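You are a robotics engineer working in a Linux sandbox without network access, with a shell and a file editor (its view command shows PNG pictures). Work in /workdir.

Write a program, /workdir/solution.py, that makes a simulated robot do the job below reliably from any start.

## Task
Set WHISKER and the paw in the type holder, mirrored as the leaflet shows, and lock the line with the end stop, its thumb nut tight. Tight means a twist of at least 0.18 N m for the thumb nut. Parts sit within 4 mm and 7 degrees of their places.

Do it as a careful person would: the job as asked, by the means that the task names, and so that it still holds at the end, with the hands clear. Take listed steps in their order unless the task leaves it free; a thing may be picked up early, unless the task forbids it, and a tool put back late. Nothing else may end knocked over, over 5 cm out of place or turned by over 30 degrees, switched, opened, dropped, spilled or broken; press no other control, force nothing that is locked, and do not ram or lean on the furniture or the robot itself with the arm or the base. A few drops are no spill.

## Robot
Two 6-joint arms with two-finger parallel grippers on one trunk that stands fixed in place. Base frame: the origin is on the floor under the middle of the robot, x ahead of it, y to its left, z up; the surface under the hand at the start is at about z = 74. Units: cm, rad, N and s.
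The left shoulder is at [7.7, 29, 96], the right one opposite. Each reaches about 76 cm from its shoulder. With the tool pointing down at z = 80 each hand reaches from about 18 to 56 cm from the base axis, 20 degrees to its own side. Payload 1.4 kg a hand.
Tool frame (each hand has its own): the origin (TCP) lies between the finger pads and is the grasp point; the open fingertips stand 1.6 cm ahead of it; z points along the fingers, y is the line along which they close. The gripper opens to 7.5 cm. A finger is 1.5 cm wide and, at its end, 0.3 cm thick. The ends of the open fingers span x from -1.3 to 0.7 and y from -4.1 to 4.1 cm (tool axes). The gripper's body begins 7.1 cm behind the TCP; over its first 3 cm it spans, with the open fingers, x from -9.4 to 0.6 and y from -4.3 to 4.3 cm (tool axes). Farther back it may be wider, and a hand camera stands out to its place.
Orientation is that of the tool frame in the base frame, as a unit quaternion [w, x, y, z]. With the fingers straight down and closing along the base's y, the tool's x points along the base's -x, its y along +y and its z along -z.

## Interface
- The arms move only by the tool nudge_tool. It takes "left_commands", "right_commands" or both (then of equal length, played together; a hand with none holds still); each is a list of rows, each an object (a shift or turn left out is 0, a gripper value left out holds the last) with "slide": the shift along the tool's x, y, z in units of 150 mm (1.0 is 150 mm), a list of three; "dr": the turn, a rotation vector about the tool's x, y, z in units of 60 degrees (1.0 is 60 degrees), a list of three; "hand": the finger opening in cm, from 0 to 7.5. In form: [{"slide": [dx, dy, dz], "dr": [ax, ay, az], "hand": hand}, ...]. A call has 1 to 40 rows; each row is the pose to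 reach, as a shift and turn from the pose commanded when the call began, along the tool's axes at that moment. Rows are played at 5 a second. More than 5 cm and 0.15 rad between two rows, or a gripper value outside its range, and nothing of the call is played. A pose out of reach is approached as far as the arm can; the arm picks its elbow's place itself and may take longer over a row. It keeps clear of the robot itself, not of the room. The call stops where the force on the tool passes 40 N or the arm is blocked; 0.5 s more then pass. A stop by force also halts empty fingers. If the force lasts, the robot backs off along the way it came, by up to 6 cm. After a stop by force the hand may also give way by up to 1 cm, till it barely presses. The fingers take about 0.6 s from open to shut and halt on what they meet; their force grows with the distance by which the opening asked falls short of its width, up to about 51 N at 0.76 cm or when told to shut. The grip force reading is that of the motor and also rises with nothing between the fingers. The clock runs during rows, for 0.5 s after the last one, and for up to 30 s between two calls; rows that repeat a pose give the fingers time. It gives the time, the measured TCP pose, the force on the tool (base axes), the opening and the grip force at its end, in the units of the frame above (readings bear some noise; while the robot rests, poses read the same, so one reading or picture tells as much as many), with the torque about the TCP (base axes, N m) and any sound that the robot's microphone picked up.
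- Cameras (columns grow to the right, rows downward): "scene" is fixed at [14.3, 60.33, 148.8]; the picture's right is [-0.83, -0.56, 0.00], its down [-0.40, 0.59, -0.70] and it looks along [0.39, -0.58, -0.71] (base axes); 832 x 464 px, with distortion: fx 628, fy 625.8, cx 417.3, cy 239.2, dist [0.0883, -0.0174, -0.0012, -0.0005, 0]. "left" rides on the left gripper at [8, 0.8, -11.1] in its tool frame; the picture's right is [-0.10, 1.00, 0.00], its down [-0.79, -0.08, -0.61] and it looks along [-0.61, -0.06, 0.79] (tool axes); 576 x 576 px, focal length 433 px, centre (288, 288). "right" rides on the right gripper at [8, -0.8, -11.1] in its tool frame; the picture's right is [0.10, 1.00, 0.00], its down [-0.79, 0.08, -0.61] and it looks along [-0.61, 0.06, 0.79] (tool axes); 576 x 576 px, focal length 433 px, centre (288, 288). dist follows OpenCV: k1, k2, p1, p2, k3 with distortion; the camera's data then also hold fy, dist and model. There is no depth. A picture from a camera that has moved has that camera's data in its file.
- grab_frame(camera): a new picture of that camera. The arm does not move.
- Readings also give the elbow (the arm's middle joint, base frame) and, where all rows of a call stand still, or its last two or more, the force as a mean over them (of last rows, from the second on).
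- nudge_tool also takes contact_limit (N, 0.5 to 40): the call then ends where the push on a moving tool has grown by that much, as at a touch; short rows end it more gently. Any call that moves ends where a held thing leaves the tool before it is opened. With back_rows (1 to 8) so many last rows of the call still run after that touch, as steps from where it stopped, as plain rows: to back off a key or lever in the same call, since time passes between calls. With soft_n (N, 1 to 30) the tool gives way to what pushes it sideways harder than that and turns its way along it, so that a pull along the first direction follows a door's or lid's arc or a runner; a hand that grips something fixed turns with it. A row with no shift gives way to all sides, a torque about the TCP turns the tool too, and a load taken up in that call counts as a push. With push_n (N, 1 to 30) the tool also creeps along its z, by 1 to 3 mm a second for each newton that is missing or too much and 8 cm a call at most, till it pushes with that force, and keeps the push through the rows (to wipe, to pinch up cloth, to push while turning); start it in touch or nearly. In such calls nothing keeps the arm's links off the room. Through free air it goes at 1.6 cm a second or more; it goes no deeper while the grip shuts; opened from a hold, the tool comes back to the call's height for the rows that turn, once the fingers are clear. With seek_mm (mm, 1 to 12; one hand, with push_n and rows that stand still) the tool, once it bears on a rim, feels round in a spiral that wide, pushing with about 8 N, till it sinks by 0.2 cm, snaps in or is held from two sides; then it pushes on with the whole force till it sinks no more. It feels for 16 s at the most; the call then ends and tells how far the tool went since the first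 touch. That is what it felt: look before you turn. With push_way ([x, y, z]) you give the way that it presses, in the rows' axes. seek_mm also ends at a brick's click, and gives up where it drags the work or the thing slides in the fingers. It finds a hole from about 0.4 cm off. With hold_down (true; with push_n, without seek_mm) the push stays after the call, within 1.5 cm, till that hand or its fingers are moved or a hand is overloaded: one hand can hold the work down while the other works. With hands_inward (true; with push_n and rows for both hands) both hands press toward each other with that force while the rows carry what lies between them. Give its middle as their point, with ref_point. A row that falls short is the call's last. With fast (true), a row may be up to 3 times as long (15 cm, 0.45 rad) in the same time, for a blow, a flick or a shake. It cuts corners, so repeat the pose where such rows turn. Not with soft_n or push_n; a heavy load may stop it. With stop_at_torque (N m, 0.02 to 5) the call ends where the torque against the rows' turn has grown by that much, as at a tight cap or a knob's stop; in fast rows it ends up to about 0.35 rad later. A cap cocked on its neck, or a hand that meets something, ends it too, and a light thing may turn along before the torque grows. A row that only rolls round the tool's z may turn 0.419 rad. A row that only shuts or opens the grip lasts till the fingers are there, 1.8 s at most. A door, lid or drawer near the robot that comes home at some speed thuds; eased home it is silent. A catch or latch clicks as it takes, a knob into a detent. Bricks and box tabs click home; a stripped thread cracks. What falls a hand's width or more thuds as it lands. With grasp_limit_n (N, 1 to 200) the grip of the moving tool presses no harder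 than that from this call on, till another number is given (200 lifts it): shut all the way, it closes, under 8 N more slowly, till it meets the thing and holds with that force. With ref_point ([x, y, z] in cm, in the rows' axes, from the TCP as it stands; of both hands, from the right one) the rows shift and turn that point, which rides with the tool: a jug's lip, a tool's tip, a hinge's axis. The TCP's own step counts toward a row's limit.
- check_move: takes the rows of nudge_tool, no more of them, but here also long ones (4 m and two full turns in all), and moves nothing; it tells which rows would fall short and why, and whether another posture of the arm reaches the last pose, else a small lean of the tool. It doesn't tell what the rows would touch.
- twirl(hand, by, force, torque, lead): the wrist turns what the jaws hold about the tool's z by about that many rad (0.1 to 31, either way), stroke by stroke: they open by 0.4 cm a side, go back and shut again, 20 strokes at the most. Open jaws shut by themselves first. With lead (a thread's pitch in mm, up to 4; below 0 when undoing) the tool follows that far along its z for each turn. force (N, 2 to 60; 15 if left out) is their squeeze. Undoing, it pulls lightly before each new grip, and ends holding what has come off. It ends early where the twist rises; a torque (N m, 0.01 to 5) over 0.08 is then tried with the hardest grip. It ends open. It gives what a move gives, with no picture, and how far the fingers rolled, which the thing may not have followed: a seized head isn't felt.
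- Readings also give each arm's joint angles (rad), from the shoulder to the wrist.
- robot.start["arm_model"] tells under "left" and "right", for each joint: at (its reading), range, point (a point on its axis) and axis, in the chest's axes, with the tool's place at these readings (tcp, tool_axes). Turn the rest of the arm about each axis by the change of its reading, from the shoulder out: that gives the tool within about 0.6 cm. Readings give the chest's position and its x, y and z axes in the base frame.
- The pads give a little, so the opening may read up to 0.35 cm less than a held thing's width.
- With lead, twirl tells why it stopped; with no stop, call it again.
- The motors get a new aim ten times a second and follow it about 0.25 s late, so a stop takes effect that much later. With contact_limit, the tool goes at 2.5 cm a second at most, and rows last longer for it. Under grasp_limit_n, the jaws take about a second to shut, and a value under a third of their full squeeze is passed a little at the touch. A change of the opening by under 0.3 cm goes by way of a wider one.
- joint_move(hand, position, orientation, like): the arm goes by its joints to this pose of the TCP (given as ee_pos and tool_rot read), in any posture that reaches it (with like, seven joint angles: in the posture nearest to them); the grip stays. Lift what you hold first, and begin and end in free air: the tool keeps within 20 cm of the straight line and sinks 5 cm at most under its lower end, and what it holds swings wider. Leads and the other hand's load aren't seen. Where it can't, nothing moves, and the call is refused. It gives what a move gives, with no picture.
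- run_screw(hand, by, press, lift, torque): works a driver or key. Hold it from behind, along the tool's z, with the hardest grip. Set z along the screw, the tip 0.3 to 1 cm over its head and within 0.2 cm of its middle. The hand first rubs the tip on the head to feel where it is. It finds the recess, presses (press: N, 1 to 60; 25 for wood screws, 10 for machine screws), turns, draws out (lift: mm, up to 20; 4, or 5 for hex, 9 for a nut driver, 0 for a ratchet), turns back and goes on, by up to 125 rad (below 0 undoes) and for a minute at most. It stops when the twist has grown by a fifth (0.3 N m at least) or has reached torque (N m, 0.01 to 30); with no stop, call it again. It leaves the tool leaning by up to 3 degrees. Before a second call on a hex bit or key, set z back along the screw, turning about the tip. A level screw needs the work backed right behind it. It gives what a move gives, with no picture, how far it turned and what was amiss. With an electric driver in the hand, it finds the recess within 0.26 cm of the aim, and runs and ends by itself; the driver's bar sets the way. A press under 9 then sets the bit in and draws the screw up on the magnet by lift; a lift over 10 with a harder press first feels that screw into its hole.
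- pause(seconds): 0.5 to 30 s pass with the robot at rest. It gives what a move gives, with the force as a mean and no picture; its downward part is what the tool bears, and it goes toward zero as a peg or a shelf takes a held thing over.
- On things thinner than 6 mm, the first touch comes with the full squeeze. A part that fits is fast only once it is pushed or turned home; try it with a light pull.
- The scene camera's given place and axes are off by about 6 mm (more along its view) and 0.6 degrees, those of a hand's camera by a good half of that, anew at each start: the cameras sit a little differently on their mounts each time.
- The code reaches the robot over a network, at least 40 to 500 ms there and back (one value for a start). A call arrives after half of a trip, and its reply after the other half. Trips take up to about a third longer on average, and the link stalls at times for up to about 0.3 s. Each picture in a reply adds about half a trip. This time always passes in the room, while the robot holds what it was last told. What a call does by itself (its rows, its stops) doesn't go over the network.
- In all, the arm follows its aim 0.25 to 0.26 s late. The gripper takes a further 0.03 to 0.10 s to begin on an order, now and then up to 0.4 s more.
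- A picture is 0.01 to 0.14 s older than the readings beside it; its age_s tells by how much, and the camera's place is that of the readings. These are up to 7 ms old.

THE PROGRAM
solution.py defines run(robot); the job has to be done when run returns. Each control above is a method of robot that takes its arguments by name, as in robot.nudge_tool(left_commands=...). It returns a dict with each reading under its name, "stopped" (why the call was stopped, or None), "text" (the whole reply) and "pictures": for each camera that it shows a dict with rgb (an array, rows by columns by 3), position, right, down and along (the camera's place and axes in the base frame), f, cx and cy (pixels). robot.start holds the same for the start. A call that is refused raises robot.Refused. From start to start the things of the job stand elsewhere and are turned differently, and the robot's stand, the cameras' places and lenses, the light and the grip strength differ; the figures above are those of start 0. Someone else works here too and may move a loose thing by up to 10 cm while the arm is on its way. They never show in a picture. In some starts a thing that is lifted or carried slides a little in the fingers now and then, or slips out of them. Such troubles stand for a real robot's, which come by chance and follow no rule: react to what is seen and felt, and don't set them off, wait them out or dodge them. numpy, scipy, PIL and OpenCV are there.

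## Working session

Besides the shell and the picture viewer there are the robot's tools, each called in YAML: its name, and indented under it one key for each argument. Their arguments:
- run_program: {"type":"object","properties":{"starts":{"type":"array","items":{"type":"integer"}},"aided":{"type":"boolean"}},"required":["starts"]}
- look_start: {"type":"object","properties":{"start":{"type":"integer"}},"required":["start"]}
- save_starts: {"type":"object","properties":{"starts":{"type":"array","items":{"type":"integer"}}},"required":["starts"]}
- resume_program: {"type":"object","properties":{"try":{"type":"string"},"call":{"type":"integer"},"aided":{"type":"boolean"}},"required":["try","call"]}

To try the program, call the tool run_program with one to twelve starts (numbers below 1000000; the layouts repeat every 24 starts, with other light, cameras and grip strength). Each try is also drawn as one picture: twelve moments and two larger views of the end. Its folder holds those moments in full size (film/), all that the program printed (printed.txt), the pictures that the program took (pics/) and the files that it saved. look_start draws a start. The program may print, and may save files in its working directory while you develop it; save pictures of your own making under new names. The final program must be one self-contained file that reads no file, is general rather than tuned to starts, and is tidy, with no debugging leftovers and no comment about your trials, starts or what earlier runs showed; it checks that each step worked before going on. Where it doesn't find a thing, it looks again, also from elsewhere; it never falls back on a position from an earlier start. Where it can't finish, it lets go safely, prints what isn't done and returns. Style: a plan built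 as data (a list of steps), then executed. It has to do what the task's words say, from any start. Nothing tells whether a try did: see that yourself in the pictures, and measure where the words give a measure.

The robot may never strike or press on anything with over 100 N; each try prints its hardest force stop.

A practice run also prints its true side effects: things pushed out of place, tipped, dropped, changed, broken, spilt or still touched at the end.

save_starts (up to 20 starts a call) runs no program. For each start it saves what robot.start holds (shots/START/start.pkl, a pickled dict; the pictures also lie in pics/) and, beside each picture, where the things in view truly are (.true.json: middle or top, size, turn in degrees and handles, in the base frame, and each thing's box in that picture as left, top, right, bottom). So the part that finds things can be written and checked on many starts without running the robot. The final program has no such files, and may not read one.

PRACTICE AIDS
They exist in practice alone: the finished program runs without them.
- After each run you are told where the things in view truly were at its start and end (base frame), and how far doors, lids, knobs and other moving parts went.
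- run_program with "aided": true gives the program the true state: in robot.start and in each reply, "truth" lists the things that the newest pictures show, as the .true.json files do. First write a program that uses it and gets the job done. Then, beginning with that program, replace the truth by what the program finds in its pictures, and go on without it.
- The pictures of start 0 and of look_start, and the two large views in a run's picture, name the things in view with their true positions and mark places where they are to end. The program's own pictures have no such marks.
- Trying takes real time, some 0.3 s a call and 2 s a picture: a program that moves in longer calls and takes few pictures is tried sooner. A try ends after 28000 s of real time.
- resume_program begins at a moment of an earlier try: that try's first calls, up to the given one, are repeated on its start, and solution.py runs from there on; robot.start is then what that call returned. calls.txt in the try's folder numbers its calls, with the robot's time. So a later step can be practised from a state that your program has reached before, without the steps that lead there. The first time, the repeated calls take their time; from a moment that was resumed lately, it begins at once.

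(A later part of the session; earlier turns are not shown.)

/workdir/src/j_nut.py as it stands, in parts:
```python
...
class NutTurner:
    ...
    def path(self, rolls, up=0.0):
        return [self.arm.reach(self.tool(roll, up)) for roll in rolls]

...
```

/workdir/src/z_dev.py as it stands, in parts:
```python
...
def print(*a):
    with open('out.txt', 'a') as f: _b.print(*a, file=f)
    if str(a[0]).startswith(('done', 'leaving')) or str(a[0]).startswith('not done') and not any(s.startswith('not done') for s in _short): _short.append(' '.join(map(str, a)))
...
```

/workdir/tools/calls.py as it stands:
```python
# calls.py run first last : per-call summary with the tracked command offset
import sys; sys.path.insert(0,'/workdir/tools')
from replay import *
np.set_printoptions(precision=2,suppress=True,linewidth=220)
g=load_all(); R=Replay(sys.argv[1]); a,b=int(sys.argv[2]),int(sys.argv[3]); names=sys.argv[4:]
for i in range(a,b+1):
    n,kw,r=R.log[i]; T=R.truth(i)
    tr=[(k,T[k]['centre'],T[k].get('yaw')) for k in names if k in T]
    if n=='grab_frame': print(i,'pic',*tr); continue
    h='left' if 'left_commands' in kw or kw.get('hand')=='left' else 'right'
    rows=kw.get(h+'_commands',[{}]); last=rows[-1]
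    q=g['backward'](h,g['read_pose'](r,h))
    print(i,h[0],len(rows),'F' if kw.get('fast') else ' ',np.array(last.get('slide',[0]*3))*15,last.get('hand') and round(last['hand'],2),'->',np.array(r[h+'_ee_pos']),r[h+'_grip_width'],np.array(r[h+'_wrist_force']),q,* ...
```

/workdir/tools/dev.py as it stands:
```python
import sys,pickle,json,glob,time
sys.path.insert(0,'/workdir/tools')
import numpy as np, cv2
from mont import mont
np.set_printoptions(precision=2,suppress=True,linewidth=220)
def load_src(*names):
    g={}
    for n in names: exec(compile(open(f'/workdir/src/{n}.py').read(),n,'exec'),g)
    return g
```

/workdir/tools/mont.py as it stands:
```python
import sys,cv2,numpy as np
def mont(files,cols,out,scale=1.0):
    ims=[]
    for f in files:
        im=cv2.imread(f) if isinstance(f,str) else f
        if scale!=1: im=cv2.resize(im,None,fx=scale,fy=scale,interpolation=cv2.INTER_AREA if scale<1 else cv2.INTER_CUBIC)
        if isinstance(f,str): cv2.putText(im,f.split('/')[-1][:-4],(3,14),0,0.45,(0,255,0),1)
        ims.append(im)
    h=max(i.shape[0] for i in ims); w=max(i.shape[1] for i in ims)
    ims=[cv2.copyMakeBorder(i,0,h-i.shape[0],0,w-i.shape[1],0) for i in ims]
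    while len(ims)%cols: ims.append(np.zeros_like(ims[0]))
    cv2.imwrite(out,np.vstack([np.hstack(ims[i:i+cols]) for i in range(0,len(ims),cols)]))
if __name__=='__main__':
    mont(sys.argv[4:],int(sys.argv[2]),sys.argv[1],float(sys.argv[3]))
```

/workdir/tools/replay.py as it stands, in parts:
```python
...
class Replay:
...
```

```bash
cd /workdir; sed -n 262,353p runs/044_start74/out.txt | cut -c1-230; python3 tools/calls.py 044_start74 604 632 | cut -c1-220
```

```text
   hold 0.88 0.67 [ 0.01 -0.   -0.02] 0.2 | holder 0.57 2.9 [-0.09  0.03 -0.06] | at [0.41 0.03 2.81] [ 0.1 -0.5 -0. ] 
   hold 0.88 0.67 [ 0.01 -0.   -0.02] 0.2 | holder 0.61 2.8 [ 0.07 -0.05 -0.01] | at [0.34 0.03 2.81] [ 0.  -1.4 -0. ] 
   hold 0.88 0.67 [ 0.01 -0.   -0.01] 0.2 | holder 0.63 2.9 [-0.02  0.01 -0.04] | at [0.3  0.02 2.8 ] [ 0.1 -1.8 -0. ] 
   hold 0.98 0.65 [-0.18  0.    0.03] 9.6 | holder 0.54 2.8 [ 0.04 -0.06  0.05] | at [-0.14  0.16  2.19] [-0.  9.  0.] 
   hold 0.78 0.59 [-0.14  0.04  0.12] 1.0 | holder 0.53 2.6 [-0.08  0.05 -0.  ] | at [-0.04  0.01  0.04] [-0.1 -0.6  0. ] 
  SET end stop 0.90 0.61 [-0.18  0.03  0.13] [ 0.27  0.07 -0.08] 
@604 put the thumb nut on the stud t=1270
@604 fetch thumb nut t=1270
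route thumb nut 0.0 n 0 right tilt 0 skew 0 q 0 [34.06 -6.18] True
  near thumb nut 0.93 1.00 [ 0.91 -0.28 -0.21] 0.0 z 73.79
  near thumb nut 0.91 1.00 [ 0.04 -0.1   0.11] -0.0 z 73.90
  down [ 0.88 -0.07  0.27] q2 1.62
  down [ 0.67 -0.16 -0.01] q2 1.62
  down [ 0.6  -0.03  0.15] q2 1.62
  down [ 0.34 -0.2  -0.  ] q2 1.63
  down [ 0.35 -0.16 -0.05] q2 1.63
  down [ 0.43 -0.06  0.03] q2 1.63
  down [0.33 0.01 0.05] q2 1.63
   hold 0.95 0.62 [ 0.06  0.01 -0.03] 0.1
   !! 623 stopped in row 5 (right hand): the held thing left the tool; the commanded pose is now the measured one ["right joints allow a turn about the tool's z of: [2.094, -2.094]", 'stopped in row 5 (right hand): the held thing 
put the thumb nut on the stud: the right arm was stopped on its way
SETBACK
@623 put the thumb nut on the stud t=1313
@629 fetch thumb nut t=1318
  on holder thumb nut 0.51 [ 3.45  0.05  1.18 -0.   -0.    0.85]
   fallen [('0.24', 0), ('0.24', 90), ('0.24', 0), ('0.24', 0), ('0.24', 180)]
   fallen [('0.31', 35), ('0.31', 36), ('0.31', 35), ('0.30', 147), ('0.30', 147)]
  study thumb nut [ 27.85 -26.2   74.  ] 1 3 0.31 3.00 lean 35 [ 28.76 -27.26  74.95]
   fallen [('0.10', 180), ('0.10', 180), ('0.10', 180), ('0.10', 180), ('0.08', 0)]
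   fallen [('0.14', 90), ('0.14', 90), ('0.14', 90), ('0.11', 90), ('0.11', 180)]
  study thumb nut [51.4  31.55 74.  ] 1 3 0.14 3.00 lean 90 [54.12 33.08 74.85]
  on holder thumb nut 0.41 [ 0.3   0.15  1.2  -0.01 -0.03  0.84]
  on holder thumb nut 0.42 [3.63 0.25 1.24 0.01 0.02 0.86]
put the thumb nut on the stud: the thumb nut wasn't found
SETBACK
@695 put the thumb nut on the stud t=1522
@701 fetch thumb nut t=1530
  on holder thumb nut 0.53 [ 3.51  0.09  1.12 -0.   -0.    0.85]
   fallen [('0.31', 0), ('0.23', 90), ('0.23', 90), ('0.23', 180), ('0.23', 90)]
   fallen [('0.32', 145), ('0.32', 146), ('0.30', 139), ('0.29', 146), ('0.29', 146)]
  study thumb nut [ 27.85 -26.05  74.  ] 1 3 0.31 3.00 lean 0 [ 28.65 -27.57  75.08]
   fallen [('0.21', 90), ('0.19', 90), ('0.19', 90), ('0.18', 90), ('0.18', 90)]
   fallen [('0.22', 91), ('0.21', 92), ('0.21', 83), ('0.19', 84), ('0.19', 88)]
  study thumb nut [51.4  31.55 74.  ] 1 3 0.21 3.00 lean 90 [53.65 32.96 75.1 ]
  on holder thumb nut 0.23 [ 0.26  0.13  1.21  0.01 -0.01  0.85]
  on holder thumb nut 0.51 [-3.79 -0.26  1.19  0.    0.    0.86]
put the thumb nut on the stud: the thumb nut wasn't found
SETBACK
@767 put the thumb nut on the stud t=1719
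@773 fetch thumb nut t=1727
  on holder thumb nut 0.59 [ 3.57  0.17  1.15  0.   -0.    0.85]
  END thumb nut 0.37 [-0.64 -0.13 -0.11] [ 0.53  0.21 -0.  ]
  END thumb nut 0.34 [-0.1  -0.05 -0.01] [ 0.02 -0.07  0.  ]
  END thumb nut 0.44 [-0.36  0.01  0.01] [ 0.18  0.21 -0.  ]
@781 tighten the thumb nut t=1739
  nut 0.41 [ 1.17 -1.26 -0.05] [ 1.17 -1.26 -0.05] {}
tighten the thumb nut: the thumb nut isn't where it was
SETBACK
@785 tighten the thumb nut t=1746
  nut 0.33 [ 0.85 -1.04 -0.18] [ 0.85 -1.04 -0.18] {}
tighten the thumb nut: the thumb nut isn't where it was
SETBACK
@795 tighten the thumb nut t=1761
  nut 0.38 [ 0.93 -1.05  0.1 ] [ 0.93 -1.05  0.1 ] {}
tighten the thumb nut: the thumb nut isn't where it was
SETBACK
@805 tighten the thumb nut t=1775
  nut 0.38 [ 1.15 -1.39 -0.18] [ 1.15 -1.39 -0.18] {}
tighten the thumb nut: the thumb nut isn't where it was
SETBACK
@815 tighten the thumb nut t=1790
  nut 0.34 [ 0.9  -1.06 -0.05] [ 0.9  -1.06 -0.05] {}
tighten the thumb nut: the thumb nut isn't where it was
SETBACK
@825 tighten the thumb nut t=1804
  nut 0.32 [ 1.17 -1.46 -0.18] [ 1.17 -1.46 -0.18] {}
tighten the thumb nut: the thumb nut isn't where it was
SETBACK
@835 tighten the thumb nut t=1819
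  nut 0.41 [ 0.43 -0.6   0.  ] [ 0.43 -0.6   0.  ] {}
tighten the thumb nut: the thumb nut isn't where it was
SETBACK
@845 tighten the thumb nut t=1833
  nut 0.38 [ 0.92 -1.15  0.17] [ 0.92 -1.15  0.17] {}
tighten the thumb nut: the thumb nut isn't where it was
SETBACK
@855 tighten the thumb nut t=1848
  nut 0.40 [ 1.13 -1.42 -0.18] [ 1.13 -1.42 -0.18] {}
tighten the thumb nut: the thumb nut isn't where it was
SETBACK
not done: tighten the thumb nut
not done: check the line
604 pic
605 l 20   [ 33.62  15.44 -33.44] None -> [23.79 41.21 98.35] 7.46 [3.  2.  2.9] [-0.53 -0.14  1.93  1.27  1.59 -0.06] 
606 r 17   [ 7.19 37.98 14.25] 7.5 -> [34.6  -4.87 82.51] 7.49 [-5.7 -5.6 -0.4] [0.71 0.62 1.63 0.8  1.58 0.11] 
607 pic
608 r 14 F [-0.53 -0.32  4.39] 5.0 -> [36.37 -3.96 77.93] 5.02 [2.1 1.9 0. ] [0.71 0.75 1.59 0.68 1.59 0.11] 
609 pic
610 r 14 F [ 0.3  -0.01  1.84] 3.8 -> [36.42 -4.15 76.05] 3.8 [ 0.1 -0.2  0.4] [0.7  0.79 1.62 0.63 1.59 0.11] 
611 r 11 F [0.15 0.11 0.04] 3.8 -> [36.21 -4.24 75.76] 3.8 [-1.7 -0.8 -0.5] [0.7  0.8  1.62 0.62 1.59 0.11] 
612 r 10 F [ 0.1   0.1  -0.01] 3.8 -> [36.14 -4.11 75.93] 3.8 [-2.4 -1.  -0.5] [0.7  0.79 1.62 0.62 1.59 0.11] 
613 r 10 F [0.1  0.07 0.02] 3.8 -> [35.88 -4.29 75.76] 3.8 [-0.6 -1.2 -0.2] [0.71 0.79 1.63 0.62 1.59 0.11] 
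614 r 9 F [-0.01  0.02 -0.02] 3.8 -> [35.89 -4.25 75.71] 3.8 [-1.8 -1.6  0.1] [0.71 0.79 1.63 0.62 1.59 0.11] 
615 r 9 F [-0.04  0.02 -0.04] 3.8 -> [35.96 -4.14 75.8 ] 3.8 [-0.6 -1.8 -0.6] [0.71 0.79 1.63 0.62 1.59 0.12] 
616 r 10 F [-0.05  0.02 -0.04] 3.8 -> [35.86 -4.07 75.82] 3.8 [ 0.1 -0.2 -1.3] [0.71 0.79 1.63 0.62 1.59 0.11] 
617 r 1   [0. 0. 0.] None -> [35.85 -4.06 75.82] 3.8 [-0.2 -1.3 -0.6] [0.71 0.79 1.63 0.62 1.59 0.11] 
618 r 1   [0. 0. 0.] 0.0 -> [35.84 -4.1  75.83] 2.57 [-2.4 -2.  -0.7] [0.71 0.79 1.64 0.62 1.59 0.11] 
619 r 11 F [-0.39 -0.18 -1.55] None -> [36.17 -4.05 77.17] 2.57 [ 1.6  0.8 -0.6] [0.7  0.76 1.61 0.66 1.59 0.11] 
620 r 2   [-0.74 -0.12 -4.34] None -> [36.38 -4.02 80.38] 2.57 [-0.5 -0.6 -3.7] [0.7  0.71 1.56 0.76 1.59 0.11] 
621 pic
622 r 1   [-0.26 -0.08 -0.23] None -> [36.34 -4.08 80.82] 2.57 [-1.4 -0.5 -2.7] [0.7  0.71 1.55 0.79 1.59 0.11] 
623 r 5   [-5.49  1.27  0.57] None -> [41.35  0.15 83.18] 0.0 [2.8 2.2 1.3] [ 0.71  0.9   1.11  0.99  1.59 -0.04] stopped in row 5 (right hand): the held thing left the tool; the commanded pose is now the measured one st
624 r 2   [-0.09  0.59 -0.4 ] None -> [41.31  0.31 83.23] 0.0 [4.4 3.1 0.9] [ 0.72  0.89  1.11  0.99  1.59 -0.03]  heard: thud, thud
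625 r 1   [0. 0. 0.] 0.8 -> [41.25  0.24 83.14] 0.79 [5.5 2.3 0. ] [ 0.72  0.9   1.11  0.99  1.59 -0.03] 
626 r 1   [0 0 0] None -> [41.27  0.14 83.09] 0.79 [-0.9 -0.7 -0.2] [ 0.72  0.9   1.11  0.99  1.59 -0.03] 
627 r 1   [0. 0. 0.] 7.5 -> [41.27  0.11 83.08] 7.49 [-2.5 -1.7 -1.2] [ 0.72  0.9   1.11  0.99  1.59 -0.03] 
628 r 4   [-0.49 -7.23 -5.59] None -> [46.3  -4.96 89.8 ] 7.49 [-8.9 -6.6 -1.4] [ 0.56  0.92  0.81  1.26  1.59 -0.04] 
629 pic
630 r 2   [ 0.79  4.34 -0.11] None -> [42.53 -2.51 87.68] 7.49 [7.7 5.9 0.7] [ 0.65  0.94  0.86  1.28  1.58 -0.03] 
631 pic
632 r 4   [ 4.98  5.7  -6.15] None -> [34.93 -1.29 93.72] 7.49 [5.9 6.4 2.7] [ 0.79  0.65  1.12  1.29  1.58 -0.03] 
```

```bash
cd /workdir; cat src/d_arm.py; cat tools/show.py tools/calls.py
```

```text
# ---------------------------------------------------------------------------------- the arms

SHOULDER = np.array([6.0, 30.0, 96.0])
LINKS = np.array([26.4, 25.225, 7.4])
SHOULDER_OFFSET, ELBOW_BEND = 2.0, -1.811
WRIST_TO_TCP = np.array([4.4, 0.0, 16.63])
LOWEST = np.array([-2.58, -1.535, 0.45, -1.535, 0.035, -2.059])
HIGHEST = np.array([1.2, 2.059, 3.054, 1.535, 3.106, 2.059])
DROOP = np.array([0.0, -0.005, -0.003, 0.0, 0.0, 0.0])
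STIFFNESS = np.array([80.0, 80.0, 80.0, 10.0, 10.0, 7.3])
MIRROR = np.diag([1.0, -1.0, 1.0, 1.0])
OPEN, TIP = 7.5, 1.55

# One finger in the tool's axes, with its pad at y = 0: the outline that the camera sees, and its bulk.
FINGER_LINE = np.array([(-3.83, 0, -3.0), (-1.49, 0, 0.54), (-0.48, 0, TIP), (0.6, 0, TIP), (0.6, 0.26, TIP),
                        (0.62, 0.73, -1.17), (0.65, 1.88, -4.0)])
FINGER_BULK = [np.vstack([FINGER_LINE[1:6], (-0.48, 0.26, TIP), (-2.62, 0, -1.17), (-2.62, 0.73, -1.17)]),
               np.vstack([box((-2.62, 0.62), (0, 0.73), (-1.17,)), box((-5.8, 0.7), (0, 2.8), (-6.0,))])]
FINGER_POINTS = Shape(FINGER_BULK, spacing=0.4).points
BODY_POINTS = np.vstack([Shape([box((-9.4, 0.6), (-4.5, 4.5), (-12, -7))], spacing=2).points,
                         *[ring(np.sqrt(2.4 ** 2 - z ** 2), z - 12, 8.7, 8) for z in (-2.3, -1.3, 0, 1.3, 2.3)]])

# The x and z of the trunk's upper front edge, and the balls round the hand and its camera that keep off it.
TRUNK_EDGE = np.array([17.6, 86.6])
HAND_BALLS, BALL_RADII = np.array([(-4.8, 0, -8.9), (8.9, 0, -12)]), np.array([6.4, 1.3])


def from_trunk(pose):
    beyond = np.maximum(carry(pose, HAND_BALLS)[:, ::2] - TRUNK_EDGE, 0)
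    return np.min(np.linalg.norm(beyond, axis=1) - BALL_RADII)


def both_fingers(points, opening):
    return [(points + [0, opening / 2, 0]) * [1, side, 1] for side in (1, -1)]


def link_angles(q):
    return np.cumsum(q[1:4]) + [-np.pi / 2, ELBOW_BEND, -np.pi / 2]


def tremble(q):
    """How far the commands have to swing from row to row to just keep each joint from sticking."""
    return np.array([0.017, 0.009 + 0.001 * LINKS @ np.cos(link_angles(q)), -0.028, 0.025, 0.028, 0.027])


def forward(hand, q):
    """The tool's pose at these six joint angles."""
    a = link_angles(q)
    wrist = shift(SHOULDER_OFFSET + LINKS @ np.cos(a), 0, -LINKS @ np.sin(a))
    pose = (shift(*SHOULDER) @ turn(z=-q[0]) @ wrist @ turn(y=a[2] - np.pi / 2) @ turn(x=q[4] - np.pi / 2)
            @ pointing(q[5], 0) @ shift(*WRIST_TO_TCP))
    return pose if hand == "left" else MIRROR @ pose @ MIRROR


def backward(hand, pose):
    """The joint angles for this pose of the tool, or None if it is too far."""
    if hand == "right":
        pose = MIRROR @ pose @ MIRROR
    wrist = carry(pose, -WRIST_TO_TCP) - SHOULDER
    q0 = -np.arctan2(wrist[1], wrist[0])
    r = (turn(z=q0) @ pose)[:3, :3] * [-1, 1, -1]
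    pitch, roll, spin = np.arctan2(r[0, 2], r[2, 2]), -np.arcsin(r[1, 2]), np.arctan2(r[1, 0], r[1, 1])
    u = np.hypot(*wrist[:2]) - SHOULDER_OFFSET + LINKS[2] * np.sin(pitch)
    v = -wrist[2] - LINKS[2] * np.cos(pitch)
    cosine = (u * u + v * v - LINKS[0] ** 2 - LINKS[1] ** 2) / (2 * LINKS[0] * LINKS[1])
    if abs(cosine) > 1:
        return None
    bend = np.arccos(cosine)
    q1 = np.arctan2(v, u) - np.arctan2(LINKS[1] * np.sin(bend), LINKS[0] + LINKS[1] * cosine) + np.pi / 2
    q2 = bend - ELBOW_BEND - np.pi / 2
    return np.array([q0, q1, q2, pitch + np.pi - q1 - q2, roll + np.pi / 2, spin])


def read_pose(reading, hand):
    w, x, y, z = reading[hand + "_tool_rot"]
    return shift(*reading[hand + "_ee_pos"]) @ turn(*Rotation.from_quat([x, y, z, w]).as_rotvec())


class Setback(Exception):
    """A step didn't work as meant; it may be tried again."""


class Calibration:
    """A Kalman filter over how each arm is off its readings (joint offsets, sag and the seat of the
    tool) and where the holder lies, which serves as the landmark."""
    ARM_DOUBT = np.r_[np.array([1, 2.5, 2, 2, 1.5, 2]) * DEG, np.full(3, DEG), np.full(3, 0.2), np.full(3, 0.5 * DEG)]

    def __init__(self):
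        self.state = np.zeros(33)
        self.cov = np.diag(np.r_[self.ARM_DOUBT, self.ARM_DOUBT, 10, 10, 1] ** 2)
        for hand in HANDS:
            q = backward("left", shift(40, 18, 84) @ pointing(0, 0))
            self.update(lambda state: (self.tool(hand, q, state) - forward(hand, q))[:3, 3], 0.6 ** 2 * np.eye(3))

    def tool(self, hand, q, state=None):
        """Where the tool truly is at these readings."""
        flaws = (self.state if state is None else state)[15 * HANDS.index(hand):][:15]
        load = np.cumsum((np.cos(link_angles(q)) * [0.8, 0.55, 0.12])[::-1])[::-1]
        return forward(hand, q + flaws[:6] + np.r_[0, load * flaws[6:9], 0, 0]) @ from_vector(flaws[9:])

    @property
    def holder(self):
        return flat(*self.state[30:])

    def loosen_holder(self, cm, rad, pose=None):
        self.cov[30:, 30:] += np.diag([cm, cm, rad]) ** 2
        if pose is not None:
            self.state[30:] = *pose[:2, 3], yaw_of(pose)

    def update(self, residual, noise):
        """Move the state so that this function of it comes near zero, unless that is too unlikely."""
        state = self.state
        for _ in range(2):
            now = residual(state)
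            slope = np.array([residual(state + 1e-4 * step) - now for step in np.eye(len(state))]).T / 1e-4
            surprise = now + slope @ (self.state - state)
            weight = np.linalg.inv(slope @ self.cov @ slope.T + noise)
            gain = self.cov @ slope.T @ weight
            state = self.state - gain @ surprise
        if surprise @ weight @ surprise > 28:
            return False
        self.state, self.cov = state, self.cov - gain @ slope @ self.cov
        return True

    def see_holder(self, view, fit):
        """Learn from a sight of the holder. If it doesn't agree with the last, the holder was moved."""
        seen = inverse(view.pose) @ fit.pose @ shift(*HOLDER.middle)

        def residual(state):
            middle = flat(*state[30:]) @ shift(*HOLDER.middle)
            return to_vector(inverse(middle) @ self.tool(view.arm.hand, view.joints, state) @ view.arm.eye @ seen)

        far = 0.009 * np.linalg.norm(seen[:3, 3])
        noise = fit.cov + np.diag([far] * 3 + [0.5 * DEG] * 3) ** 2
        if self.update(residual, noise):
            return True
        before = self.state.copy(), self.cov.copy()
        self.loosen_holder(10, 1, fit.pose)
        if self.update(residual, noise):
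            return True
        self.state, self.cov = before
        return False


class Arm:
    """One arm with its hand and camera. Poses are true ones, as far as the calibration knows."""

    def __init__(self, robot, hand, calibration):
        self.robot, self.hand, self.calibration = robot, hand, calibration
        self.side = 1 if hand == "left" else -1
        self.shoulder = SHOULDER * [1, self.side, 1]
        self.take(robot.start)
        self.aim = self.joints
        self.droop = DROOP
        self.mount = inverse(read_pose(robot.start, hand)) @ View.given_pose(robot.start["pictures"][hand])
        self.eye = self.mount

    def take(self, reading):
        self.reading = reading
        self.joints = backward(self.hand, read_pose(reading, self.hand))
        self.opening = reading[self.hand + "_grip_width"]

    @property
    def pose(self):
        return self.calibration.tool(self.hand, self.joints)

    def bearing(self, point):
        return np.arctan2(*(point - self.shoulder)[1::-1])

    def solve(self, pose, margin=0.08):
        """The readings at which the tool has this pose, or None if the arm can't take it."""
        nominal = pose
        for _ in range(3):
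            q = backward(self.hand, nominal)
            if q is None:
                return None
            nominal = nominal @ inverse(self.calibration.tool(self.hand, q)) @ pose
        return q if np.all((q > LOWEST + margin) & (q < HIGHEST - margin)) else None

    def play(self, path, opening=None, fast=False, **options):
        """Command these joint angles one after the other. False if the arm was stopped."""
        rows = []
        for q in path:
            last = rows[-1] if rows else self.aim
            step = to_vector(inverse(forward(self.hand, last)) @ forward(self.hand, q))
            count = int(max(np.linalg.norm(step[:3]) / 4.5, np.linalg.norm(step[3:]) / 0.135) / (1 + 2 * fast)) + 1
            rows += list(np.linspace(last, q, count + 1)[1:])
        for first in range(0, len(rows), 40):
            back, commands = inverse(forward(self.hand, self.aim)), []
            for q in rows[first:first + 40]:
                step = to_vector(back @ forward(self.hand, q))
                commands.append({"slide": list(step[:3] / 15), "dr": list(step[3:] / (60 * DEG))})
                if opening is not None:
                    commands[-1]["hand"] = float(np.clip(opening, 0, OPEN))
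            self.take(self.robot.nudge_tool(**{self.hand + "_commands": commands}, fast=fast, **options))
            self.aim = q
            if self.reading["stopped"]:
                self.aim = self.joints
                return False
            if "out of reach" in self.reading["text"]:
                self.aim = self.joints
                raise Setback(f"the {self.hand} arm fell short of a pose")
        return True

    def line(self, q):
        """Steps at an easy pace from the last command to these readings."""
        reach = np.linalg.norm((forward(self.hand, q) - forward(self.hand, self.aim))[:3, 3])
        count = int(max(reach / 2.5, np.abs(q - self.aim).max() / 0.1)) + 1
        return np.linspace(self.aim, q + self.droop, count + 1)[1:]

    def move(self, pose, opening=None):
        """A short plain move. Friction leaves the tool up to a centimetre behind."""
        return self.play(self.line(self.reach(pose)), opening)

    def ease(self, pose, opening=None, pace=0.4, free=True):
        """A short exact move. pace: cm a row. In free air the arm's droop is learnt, too."""
        q = self.reach(pose)
        count = int(np.linalg.norm((pose - self.pose)[:3, 3]) / pace) + 1
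        if not self.glide(np.linspace(self.aim - self.droop, q, count + 1)[1:], opening, 1.6 if free else 1.35):
            raise Setback(f"the {self.hand} arm was stopped")
        if free:
            self.droop = np.clip(self.droop + 0.2 * (q - self.joints), DROOP - 0.01, DROOP + 0.01)

    def above(self, height):
        """The pose so much higher; where that is out of reach, as little nearer to the robot as it takes."""
        poses = [shift(-back, 0, height) @ self.pose for back in (0, 0.25, 0.5, 1, 2, 4)]
        return next((pose for pose in poses if self.solve(pose, 0.02) is not None), self.pose)

    def glide(self, path, opening=None, vigour=1.35):
        """Follow these readings with trembling commands: the joints don't stick, and the arm gives way
        like a spring of about 3 N a cm. False if the arm was stopped."""
        strength = vigour * np.r_[np.ones(len(path) + 5), 0.8, 0.55, 0]
        path = np.vstack([path, np.tile(path[-1], (8, 1))])
        swing = strength * (-1) ** np.arange(len(path))[::-1]
        return self.play([q + self.droop + k * tremble(q) for q, k in zip(path, swing)], opening, fast=True)

    def pressing(self, q, force):
        """The command under which the tool, held at these readings, presses down with this force."""
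        levers = [(forward(self.hand, q + 1e-4 * step) - forward(self.hand, q))[2, 3] / 1e-2 for step in np.eye(6)]
        return q - force * np.array(levers) / STIFFNESS

    def relax(self):
        """Stop pressing and twisting."""
        self.play([self.joints + self.droop] * 2)

    def anchor(self):
        """In free air: make the robot's commanded pose the present one, whatever it was."""
        here, hand = self.reading, self.hand
        try:
            self.take(self.robot.joint_move(hand=hand, position=here[hand + "_ee_pos"], orientation=here[hand + "_tool_rot"],
                                            like=here[hand + "_joint angles"]))
        except self.robot.Refused:
            return
        self.aim = backward(hand, read_pose(self.reading if self.reading["stopped"] else here, hand))

    def reach(self, pose):
        q = self.solve(pose, 0.02)
        if q is None:
            raise Setback(f"the {self.hand} arm can't reach a pose")
        return q

    def grip(self, opening, force=200):
        return self.play([self.aim], opening, grasp_limit_n=force)

    def loosen(self, by):
        """Open the fingers by so much. If they meet something, they draw back so as not to wedge in it."""
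        before = self.opening
        self.grip(before + by)
        if self.opening < min(before + by, OPEN) - 0.35:
            self.grip((before + self.opening) / 2)

    def look(self):
        picture = self.robot.grab_frame(camera=self.hand)["pictures"][self.hand]
        view = View(picture)
        view.arm, view.joints = self, backward(self.hand, view.pose @ inverse(self.mount))
        view.pose = self.eye
        for bulk in FINGER_BULK:
            for finger in both_fingers(bulk, self.opening):
                view.cover(finger, 14 if self.eye is self.mount else 3)
        view.cover(box((-9.4, 0.7), (-8, 8), (-9, -6.1)), 8)
        self.aim_view(view)
        return view

    def aim_view(self, view):
        view.pose = self.calibration.tool(self.hand, view.joints) @ self.eye

    def find_fingers(self, views):
        """Learn how the camera sits from where the open fingers show in its pictures."""
        fingers, offsets = Shape([], both_fingers(FINGER_LINE, self.opening)), []
        for view in views:
            bare = copy.copy(view)
            bare.pose, bare.free = self.mount, np.ones_like(view.free)
            fit = bare.fit(fingers, np.eye(4), [0.3, 0.3, 0.3, 1e-4, 1e-4, 1e-4], reach=26)
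            offsets.append(bare.fit(fingers, fit.pose, [0.1, 0.1, 0.2, 1e-4, 1e-4, 1e-4], reach=4).pose[:3, 3])
        self.eye = shift(*-np.median(offsets, axis=0)) @ self.mount
# show.py run call[,call..] [crop x0,y0,x1,y1] [k]
import sys; sys.path.insert(0,'/workdir/tools')
from replay import *
from mont import mont
g=load_all(); P=g['make_parts'](); S={n:p.shape for n,p in P.items()}; S['holder']=g['HOLDER']
R=Replay(sys.argv[1]); f=R.dir+'/fits.pkl'; rec=pickle.load(open(f,'rb')) if os.path.exists(f) else []
x0,y0,x1,y1=map(int,sys.argv[3].split(',')) if len(sys.argv)>3 else (0,0,576,576); k=int(sys.argv[4]) if len(sys.argv)>4 else 1
ims=[]
for c in map(int,sys.argv[2].split(',')):
    while c not in R.files: c+=1
    pic=list(R.reply(c)['pictures'].values())[0]; v=g['View'](pic,np.eye(4))
    last={r['name']:r for r in rec if r['call']==c and r['name'] in S}
    im=draw(v,[(S[n],r['seen'],(0,255,0) if n=='holder' else (255,0,255)) for n,r in last.items()],k)[y0*k:y1*k,x0*k:x1*k].copy()
    cv2.putText(im,str(c)+' '+' '.join('%s %.2f'%(n,r['support']) for n,r in last.items()),(3,14),0,0.45,(0,255,255),1); ims.append(im)
mont(ims,min(len(ims),max(1,2000//ims[0].shape[1])),'/workdir/view/a.png')
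# calls.py run first last : per-call summary with the tracked command offset
import sys; sys.path.insert(0,'/workdir/tools')
from replay import *
np.set_printoptions(precision=2,suppress=True,linewidth=220)
g=load_all(); R=Replay(sys.argv[1]); a,b=int(sys.argv[2]),int(sys.argv[3]); names=sys.argv[4:]
for i in range(a,b+1):
    n,kw,r=R.log[i]; T=R.truth(i)
    tr=[(k,T[k]['centre'],T[k].get('yaw')) for k in names if k in T]
    if n=='grab_frame': print(i,'pic',*tr); continue
    h='left' if 'left_commands' in kw or kw.get('hand')=='left' else 'right'
    rows=kw.get(h+'_commands',[{}]); last=rows[-1]
    q=g['backward'](h,g['read_pose'](r,h))
    print(i,h[0],len(rows),'F' if kw.get('fast') else ' ',np.array(last.get('slide',[0]*3))*15,last.get('hand') and round(last['hand'],2),'->',np.array(r[h+'_ee_pos']),r[h+'_grip_width'],np.array(r[h+'_wrist_force']),q,*tr,r['stopped'] or '',*[x for x in r['text'].split('\n') if not x.startswith(('left', 'right', 'chest', 't:'))])
```

```bash
cd /workdir; python3 tools/show.py 044_start74 621,629,775,777; cat runs/044_start74/printed.txt | tail -30 | cut -c1-250; python3 - <<'E'
import sys; sys.path.insert(0,'/workdir/tools')
from replay import *
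R=Replay('044_start74')
for i in (623,624,625,626,627,628,629):
    print(i,R.log[i][2]['t'],R.log[i][2]['text'].split('\n')[-1][:200])
E
```

```text
70 the W isn't where it was; 275 the E isn't in the hand as it should be; 329 the hand doesn't come to rest at the E; 340 the E isn't where it was; 555 the end stop isn't in the hand as it should be; 623 the right arm was stopped on its way; 695 the 
623 1312.6 stopped in row 5 (right hand): the held thing left the tool; the commanded pose is now the measured one
624 1313.7 heard: thud, thud
625 1314.8 chest axes: [[1.0, 0.0, 0.0], [0.0, 1.0, 0.0], [0.0, 0.0, 1.0]]
626 1315.6 chest axes: [[1.0, 0.0, 0.0], [0.0, 1.0, 0.0], [0.0, 0.0, 1.0]]
627 1316.9 chest axes: [[1.0, 0.0, 0.0], [0.0, 1.0, 0.0], [0.0, 0.0, 1.0]]
628 1318.3 chest axes: [[1.0, 0.0, 0.0], [0.0, 1.0, 0.0], [0.0, 0.0, 1.0]]Traceback (most recent call last):
  File "<stdin>", line 5, in <module>
KeyError: 't'
```

View /workdir/view/a.png

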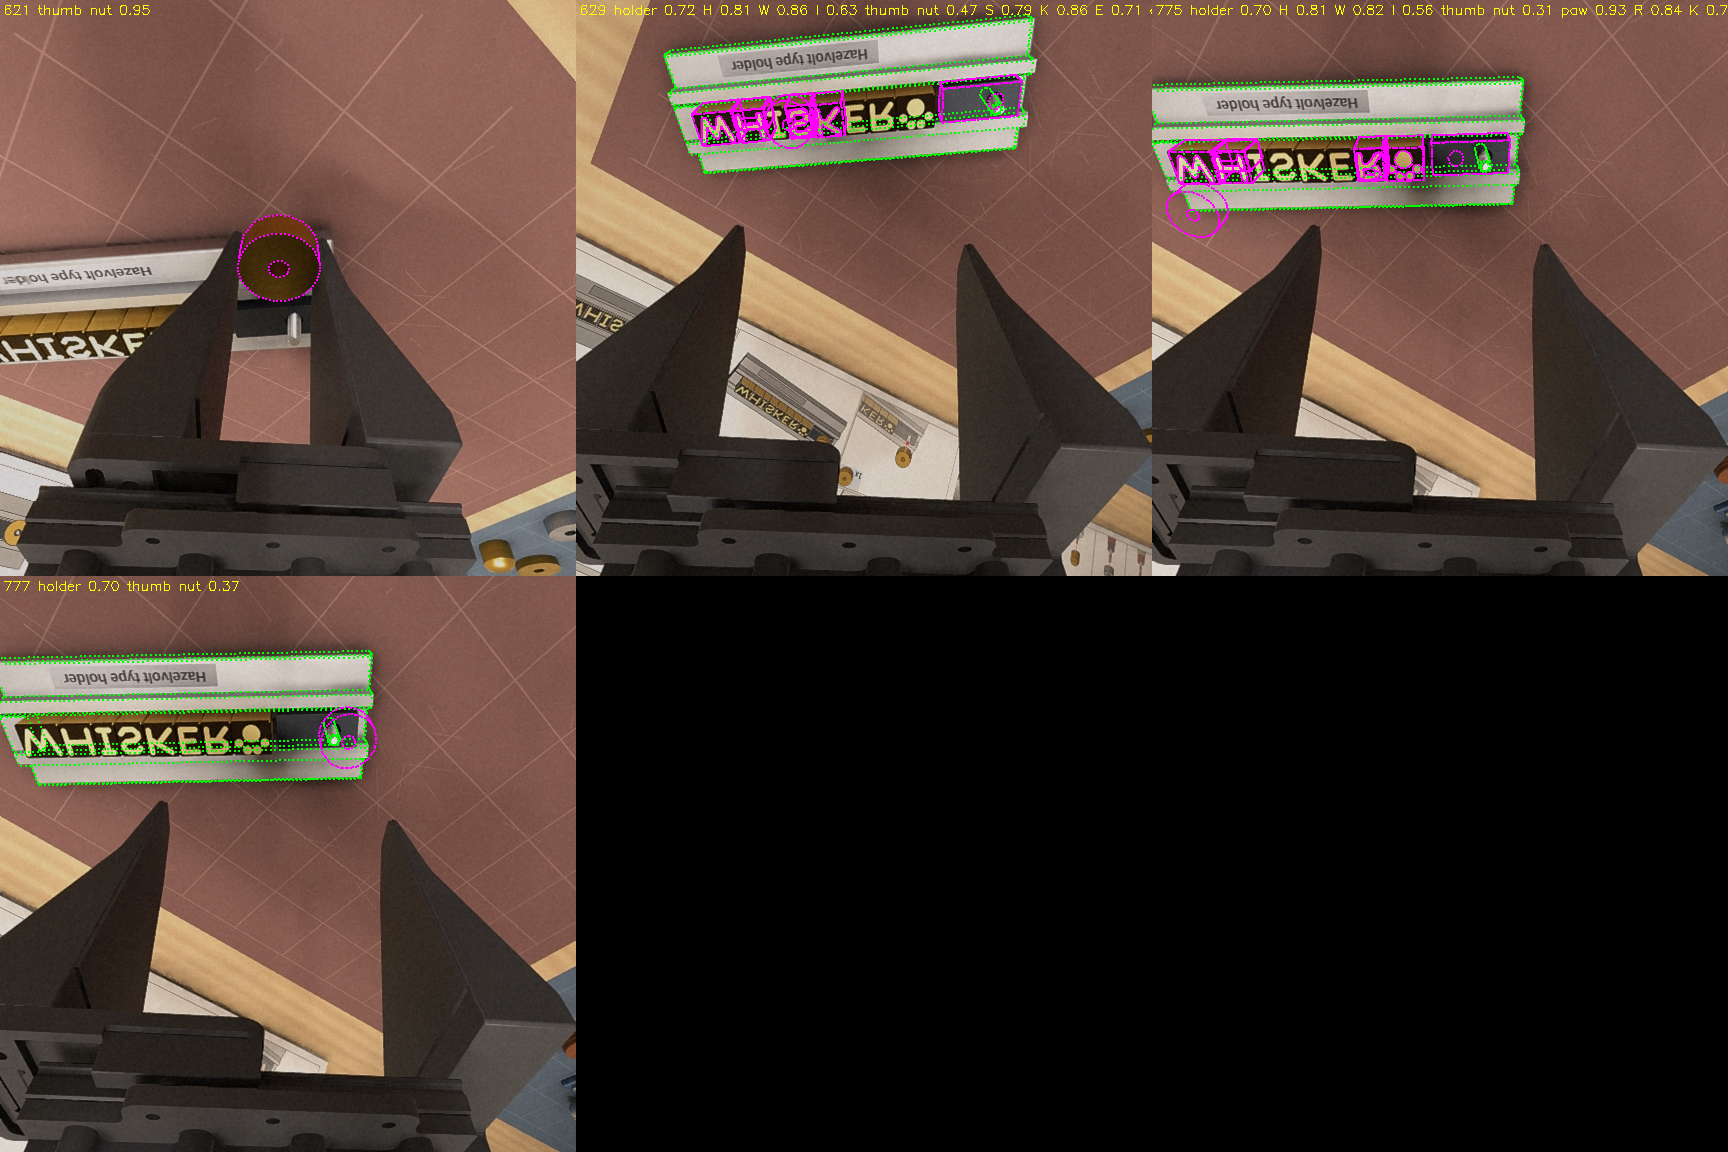

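```bash
cd /workdir; cat tools/drops.py; cat tools/slips.py; ls runs | wc -l; cat tools/replay.py
```

```text
import sys; sys.path.insert(0,'/workdir/tools')
from replay import *
from mont import mont
np.set_printoptions(precision=2,suppress=True,linewidth=200)
g=load_all()
def mk(d):
    v=g['View'].__new__(g['View']); v.rgb=d['rgb'].astype(np.float32); v.matrix=d['matrix']; v.pose=d['pose']; v.free=d['free'].copy()
    v.tone=cv2.GaussianBlur(np.log(v.rgb+20),(0,0),0.6); return v
def cases():
    out=[]
    for f in sorted(glob.glob('/workdir/runs/*/drops.pkl')):
        for d in pickle.load(open(f,'rb')):
            if d['true']['centre'][2]>70 and d['views']: d['run']=f.split('/')[-2]; out.append(d)
    return out
def crop(im,v,p,r=48,k=1):
    u,w=np.round(v.pixels(np.array(p,float))).astype(int); im=np.pad(im,((r*k,r*k),(r*k,r*k),(0,0)))
    u,w=np.clip([u,w],0,575); return im[w*k:(w+2*r)*k,u*k:(u+2*r)*k].copy()
if __name__=='__main__':
    ims=[]
    for i,d in enumerate(cases()):
        for j in range(3):
            if j<len(d['views']):
                v=mk(d['views'][j]); im=crop(draw(v,[],2),v,d['true']['centre'],52,2)
            else: im=np.zeros((208,208,3),np.uint8)
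            cv2.putText(im,'%d %s %d'%(i,d['name'],d['true']['tilt']),(3,14),0,0.45,(255,255,0),1); ims.append(im)
    mont(ims,9,'/workdir/view/a.png')
import sys; sys.path.insert(0,'/workdir/tools')
from replay import *
pre=sys.argv[1] if len(sys.argv)>1 else ''
for d in sorted(glob.glob(f'/workdir/runs/{pre}*')):
    if not os.path.exists(d+'/log.pkl'): continue
    try: log=pickle.load(open(d+'/log.pkl','rb'))
    except Exception: continue
    if len(log[0])!=3 or len(log[-1])!=3: continue
    T={}; out=[]
    for i,(n,kw,r) in enumerate(log):
        old=dict(T)
        for t in r.get('truth') or []: T[short(t['name'])]=t
        if 'left the tool' in (r.get('stopped') or ''):
            ch=[(k,old[k]['centre'],T[k]['centre'],T[k].get('tilt')) for k in T if k in old and np.linalg.norm(np.subtract(old[k]['centre'],T[k]['centre']))>0.9]
            if ch: out.append((i,round(r['t']),r['stopped'][11:17],ch))
    if len(log)>60: print(os.path.basename(d),len(log),*out)
99
from dev import *
import os
class Diverged(BaseException): pass
class Replay:
    class Refused(Exception): pass
    def __init__(s,run):
        s.dir=run if os.path.isdir(run) else sorted(glob.glob(f'/workdir/runs/*{run}'))[-1]
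        s.log=pickle.load(open(s.dir+'/log.pkl','rb')); s.i=0
        F=sorted((f for f in glob.glob(s.dir+'/pics/*.png') if not os.path.basename(f).startswith('000')),key=lambda f:int(os.path.basename(f).split('_')[0]))
        s.files=dict(zip([i for i,l in enumerate(s.log) if l[0]=='grab_frame'],F)); s.start=s.reply(0)
    def reply(s,i):
        r=dict(s.log[i][2])
        if r.get('pictures'):
            r['pictures']={c:dict(p,rgb=cv2.imread(s.files[i] if i else f'{s.dir}/pics/000_{c}.png')[:,:,::-1].copy()) for c,p in r['pictures'].items()}
        return r
    def truth(s,i=None):
        T={}
        for _,_,r in s.log[:(s.i if i is None else i)+1]:
            for t in r.get('truth') or []: T[short(t['name'])]=t
        return T
    def __getattr__(s,name):
        def f(**kw):
            s.i+=1
            if s.i>=len(s.log) or s.log[s.i][0]!=name: raise Diverged(f'call {s.i} {name}')
            r=s.reply(s.i)
            if 'refused' in r: raise s.Refused(r['refused'])
            return r
        return f
def short(n):
    if n.startswith('brass') and n.endswith(' type'): n=n.split()[1]; return n if n=='paw' else n.upper()
    return n
def load_all(extra=()):
    g={'__name__':'sol'}
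    import types; m=types.ModuleType('sol'); sys.modules['sol']=m; g=m.__dict__
    for f in sorted(glob.glob('/workdir/src/[a-y]_*.py'))+list(extra): exec(compile(open(f).read(),f,'exec'),g)
    return g
def draw(v,items,k=1):
    im=np.clip(v.rgb[:,:,::-1]*(0.7+0.3*v.free[:,:,None]),0,255).astype(np.uint8); im=cv2.resize(im,None,fx=k,fy=k,interpolation=cv2.INTER_CUBIC)
    for shape,pose,*col in items:
        C=np.linalg.inv(pose)@v.pose; i=shape.seen_from(C[:3,3]); P=shape.points[i]@pose[:3,:3].T+pose[:3,3]
        for u,w in (v.pixels(P)+0.5)*k-0.5:
            if 0<=u<im.shape[1]-1 and 0<=w<im.shape[0]-1: im[int(round(w)):int(round(w))+2,int(round(u)):int(round(u))+2]=col[0] if col else (0,255,0)
    return im
```

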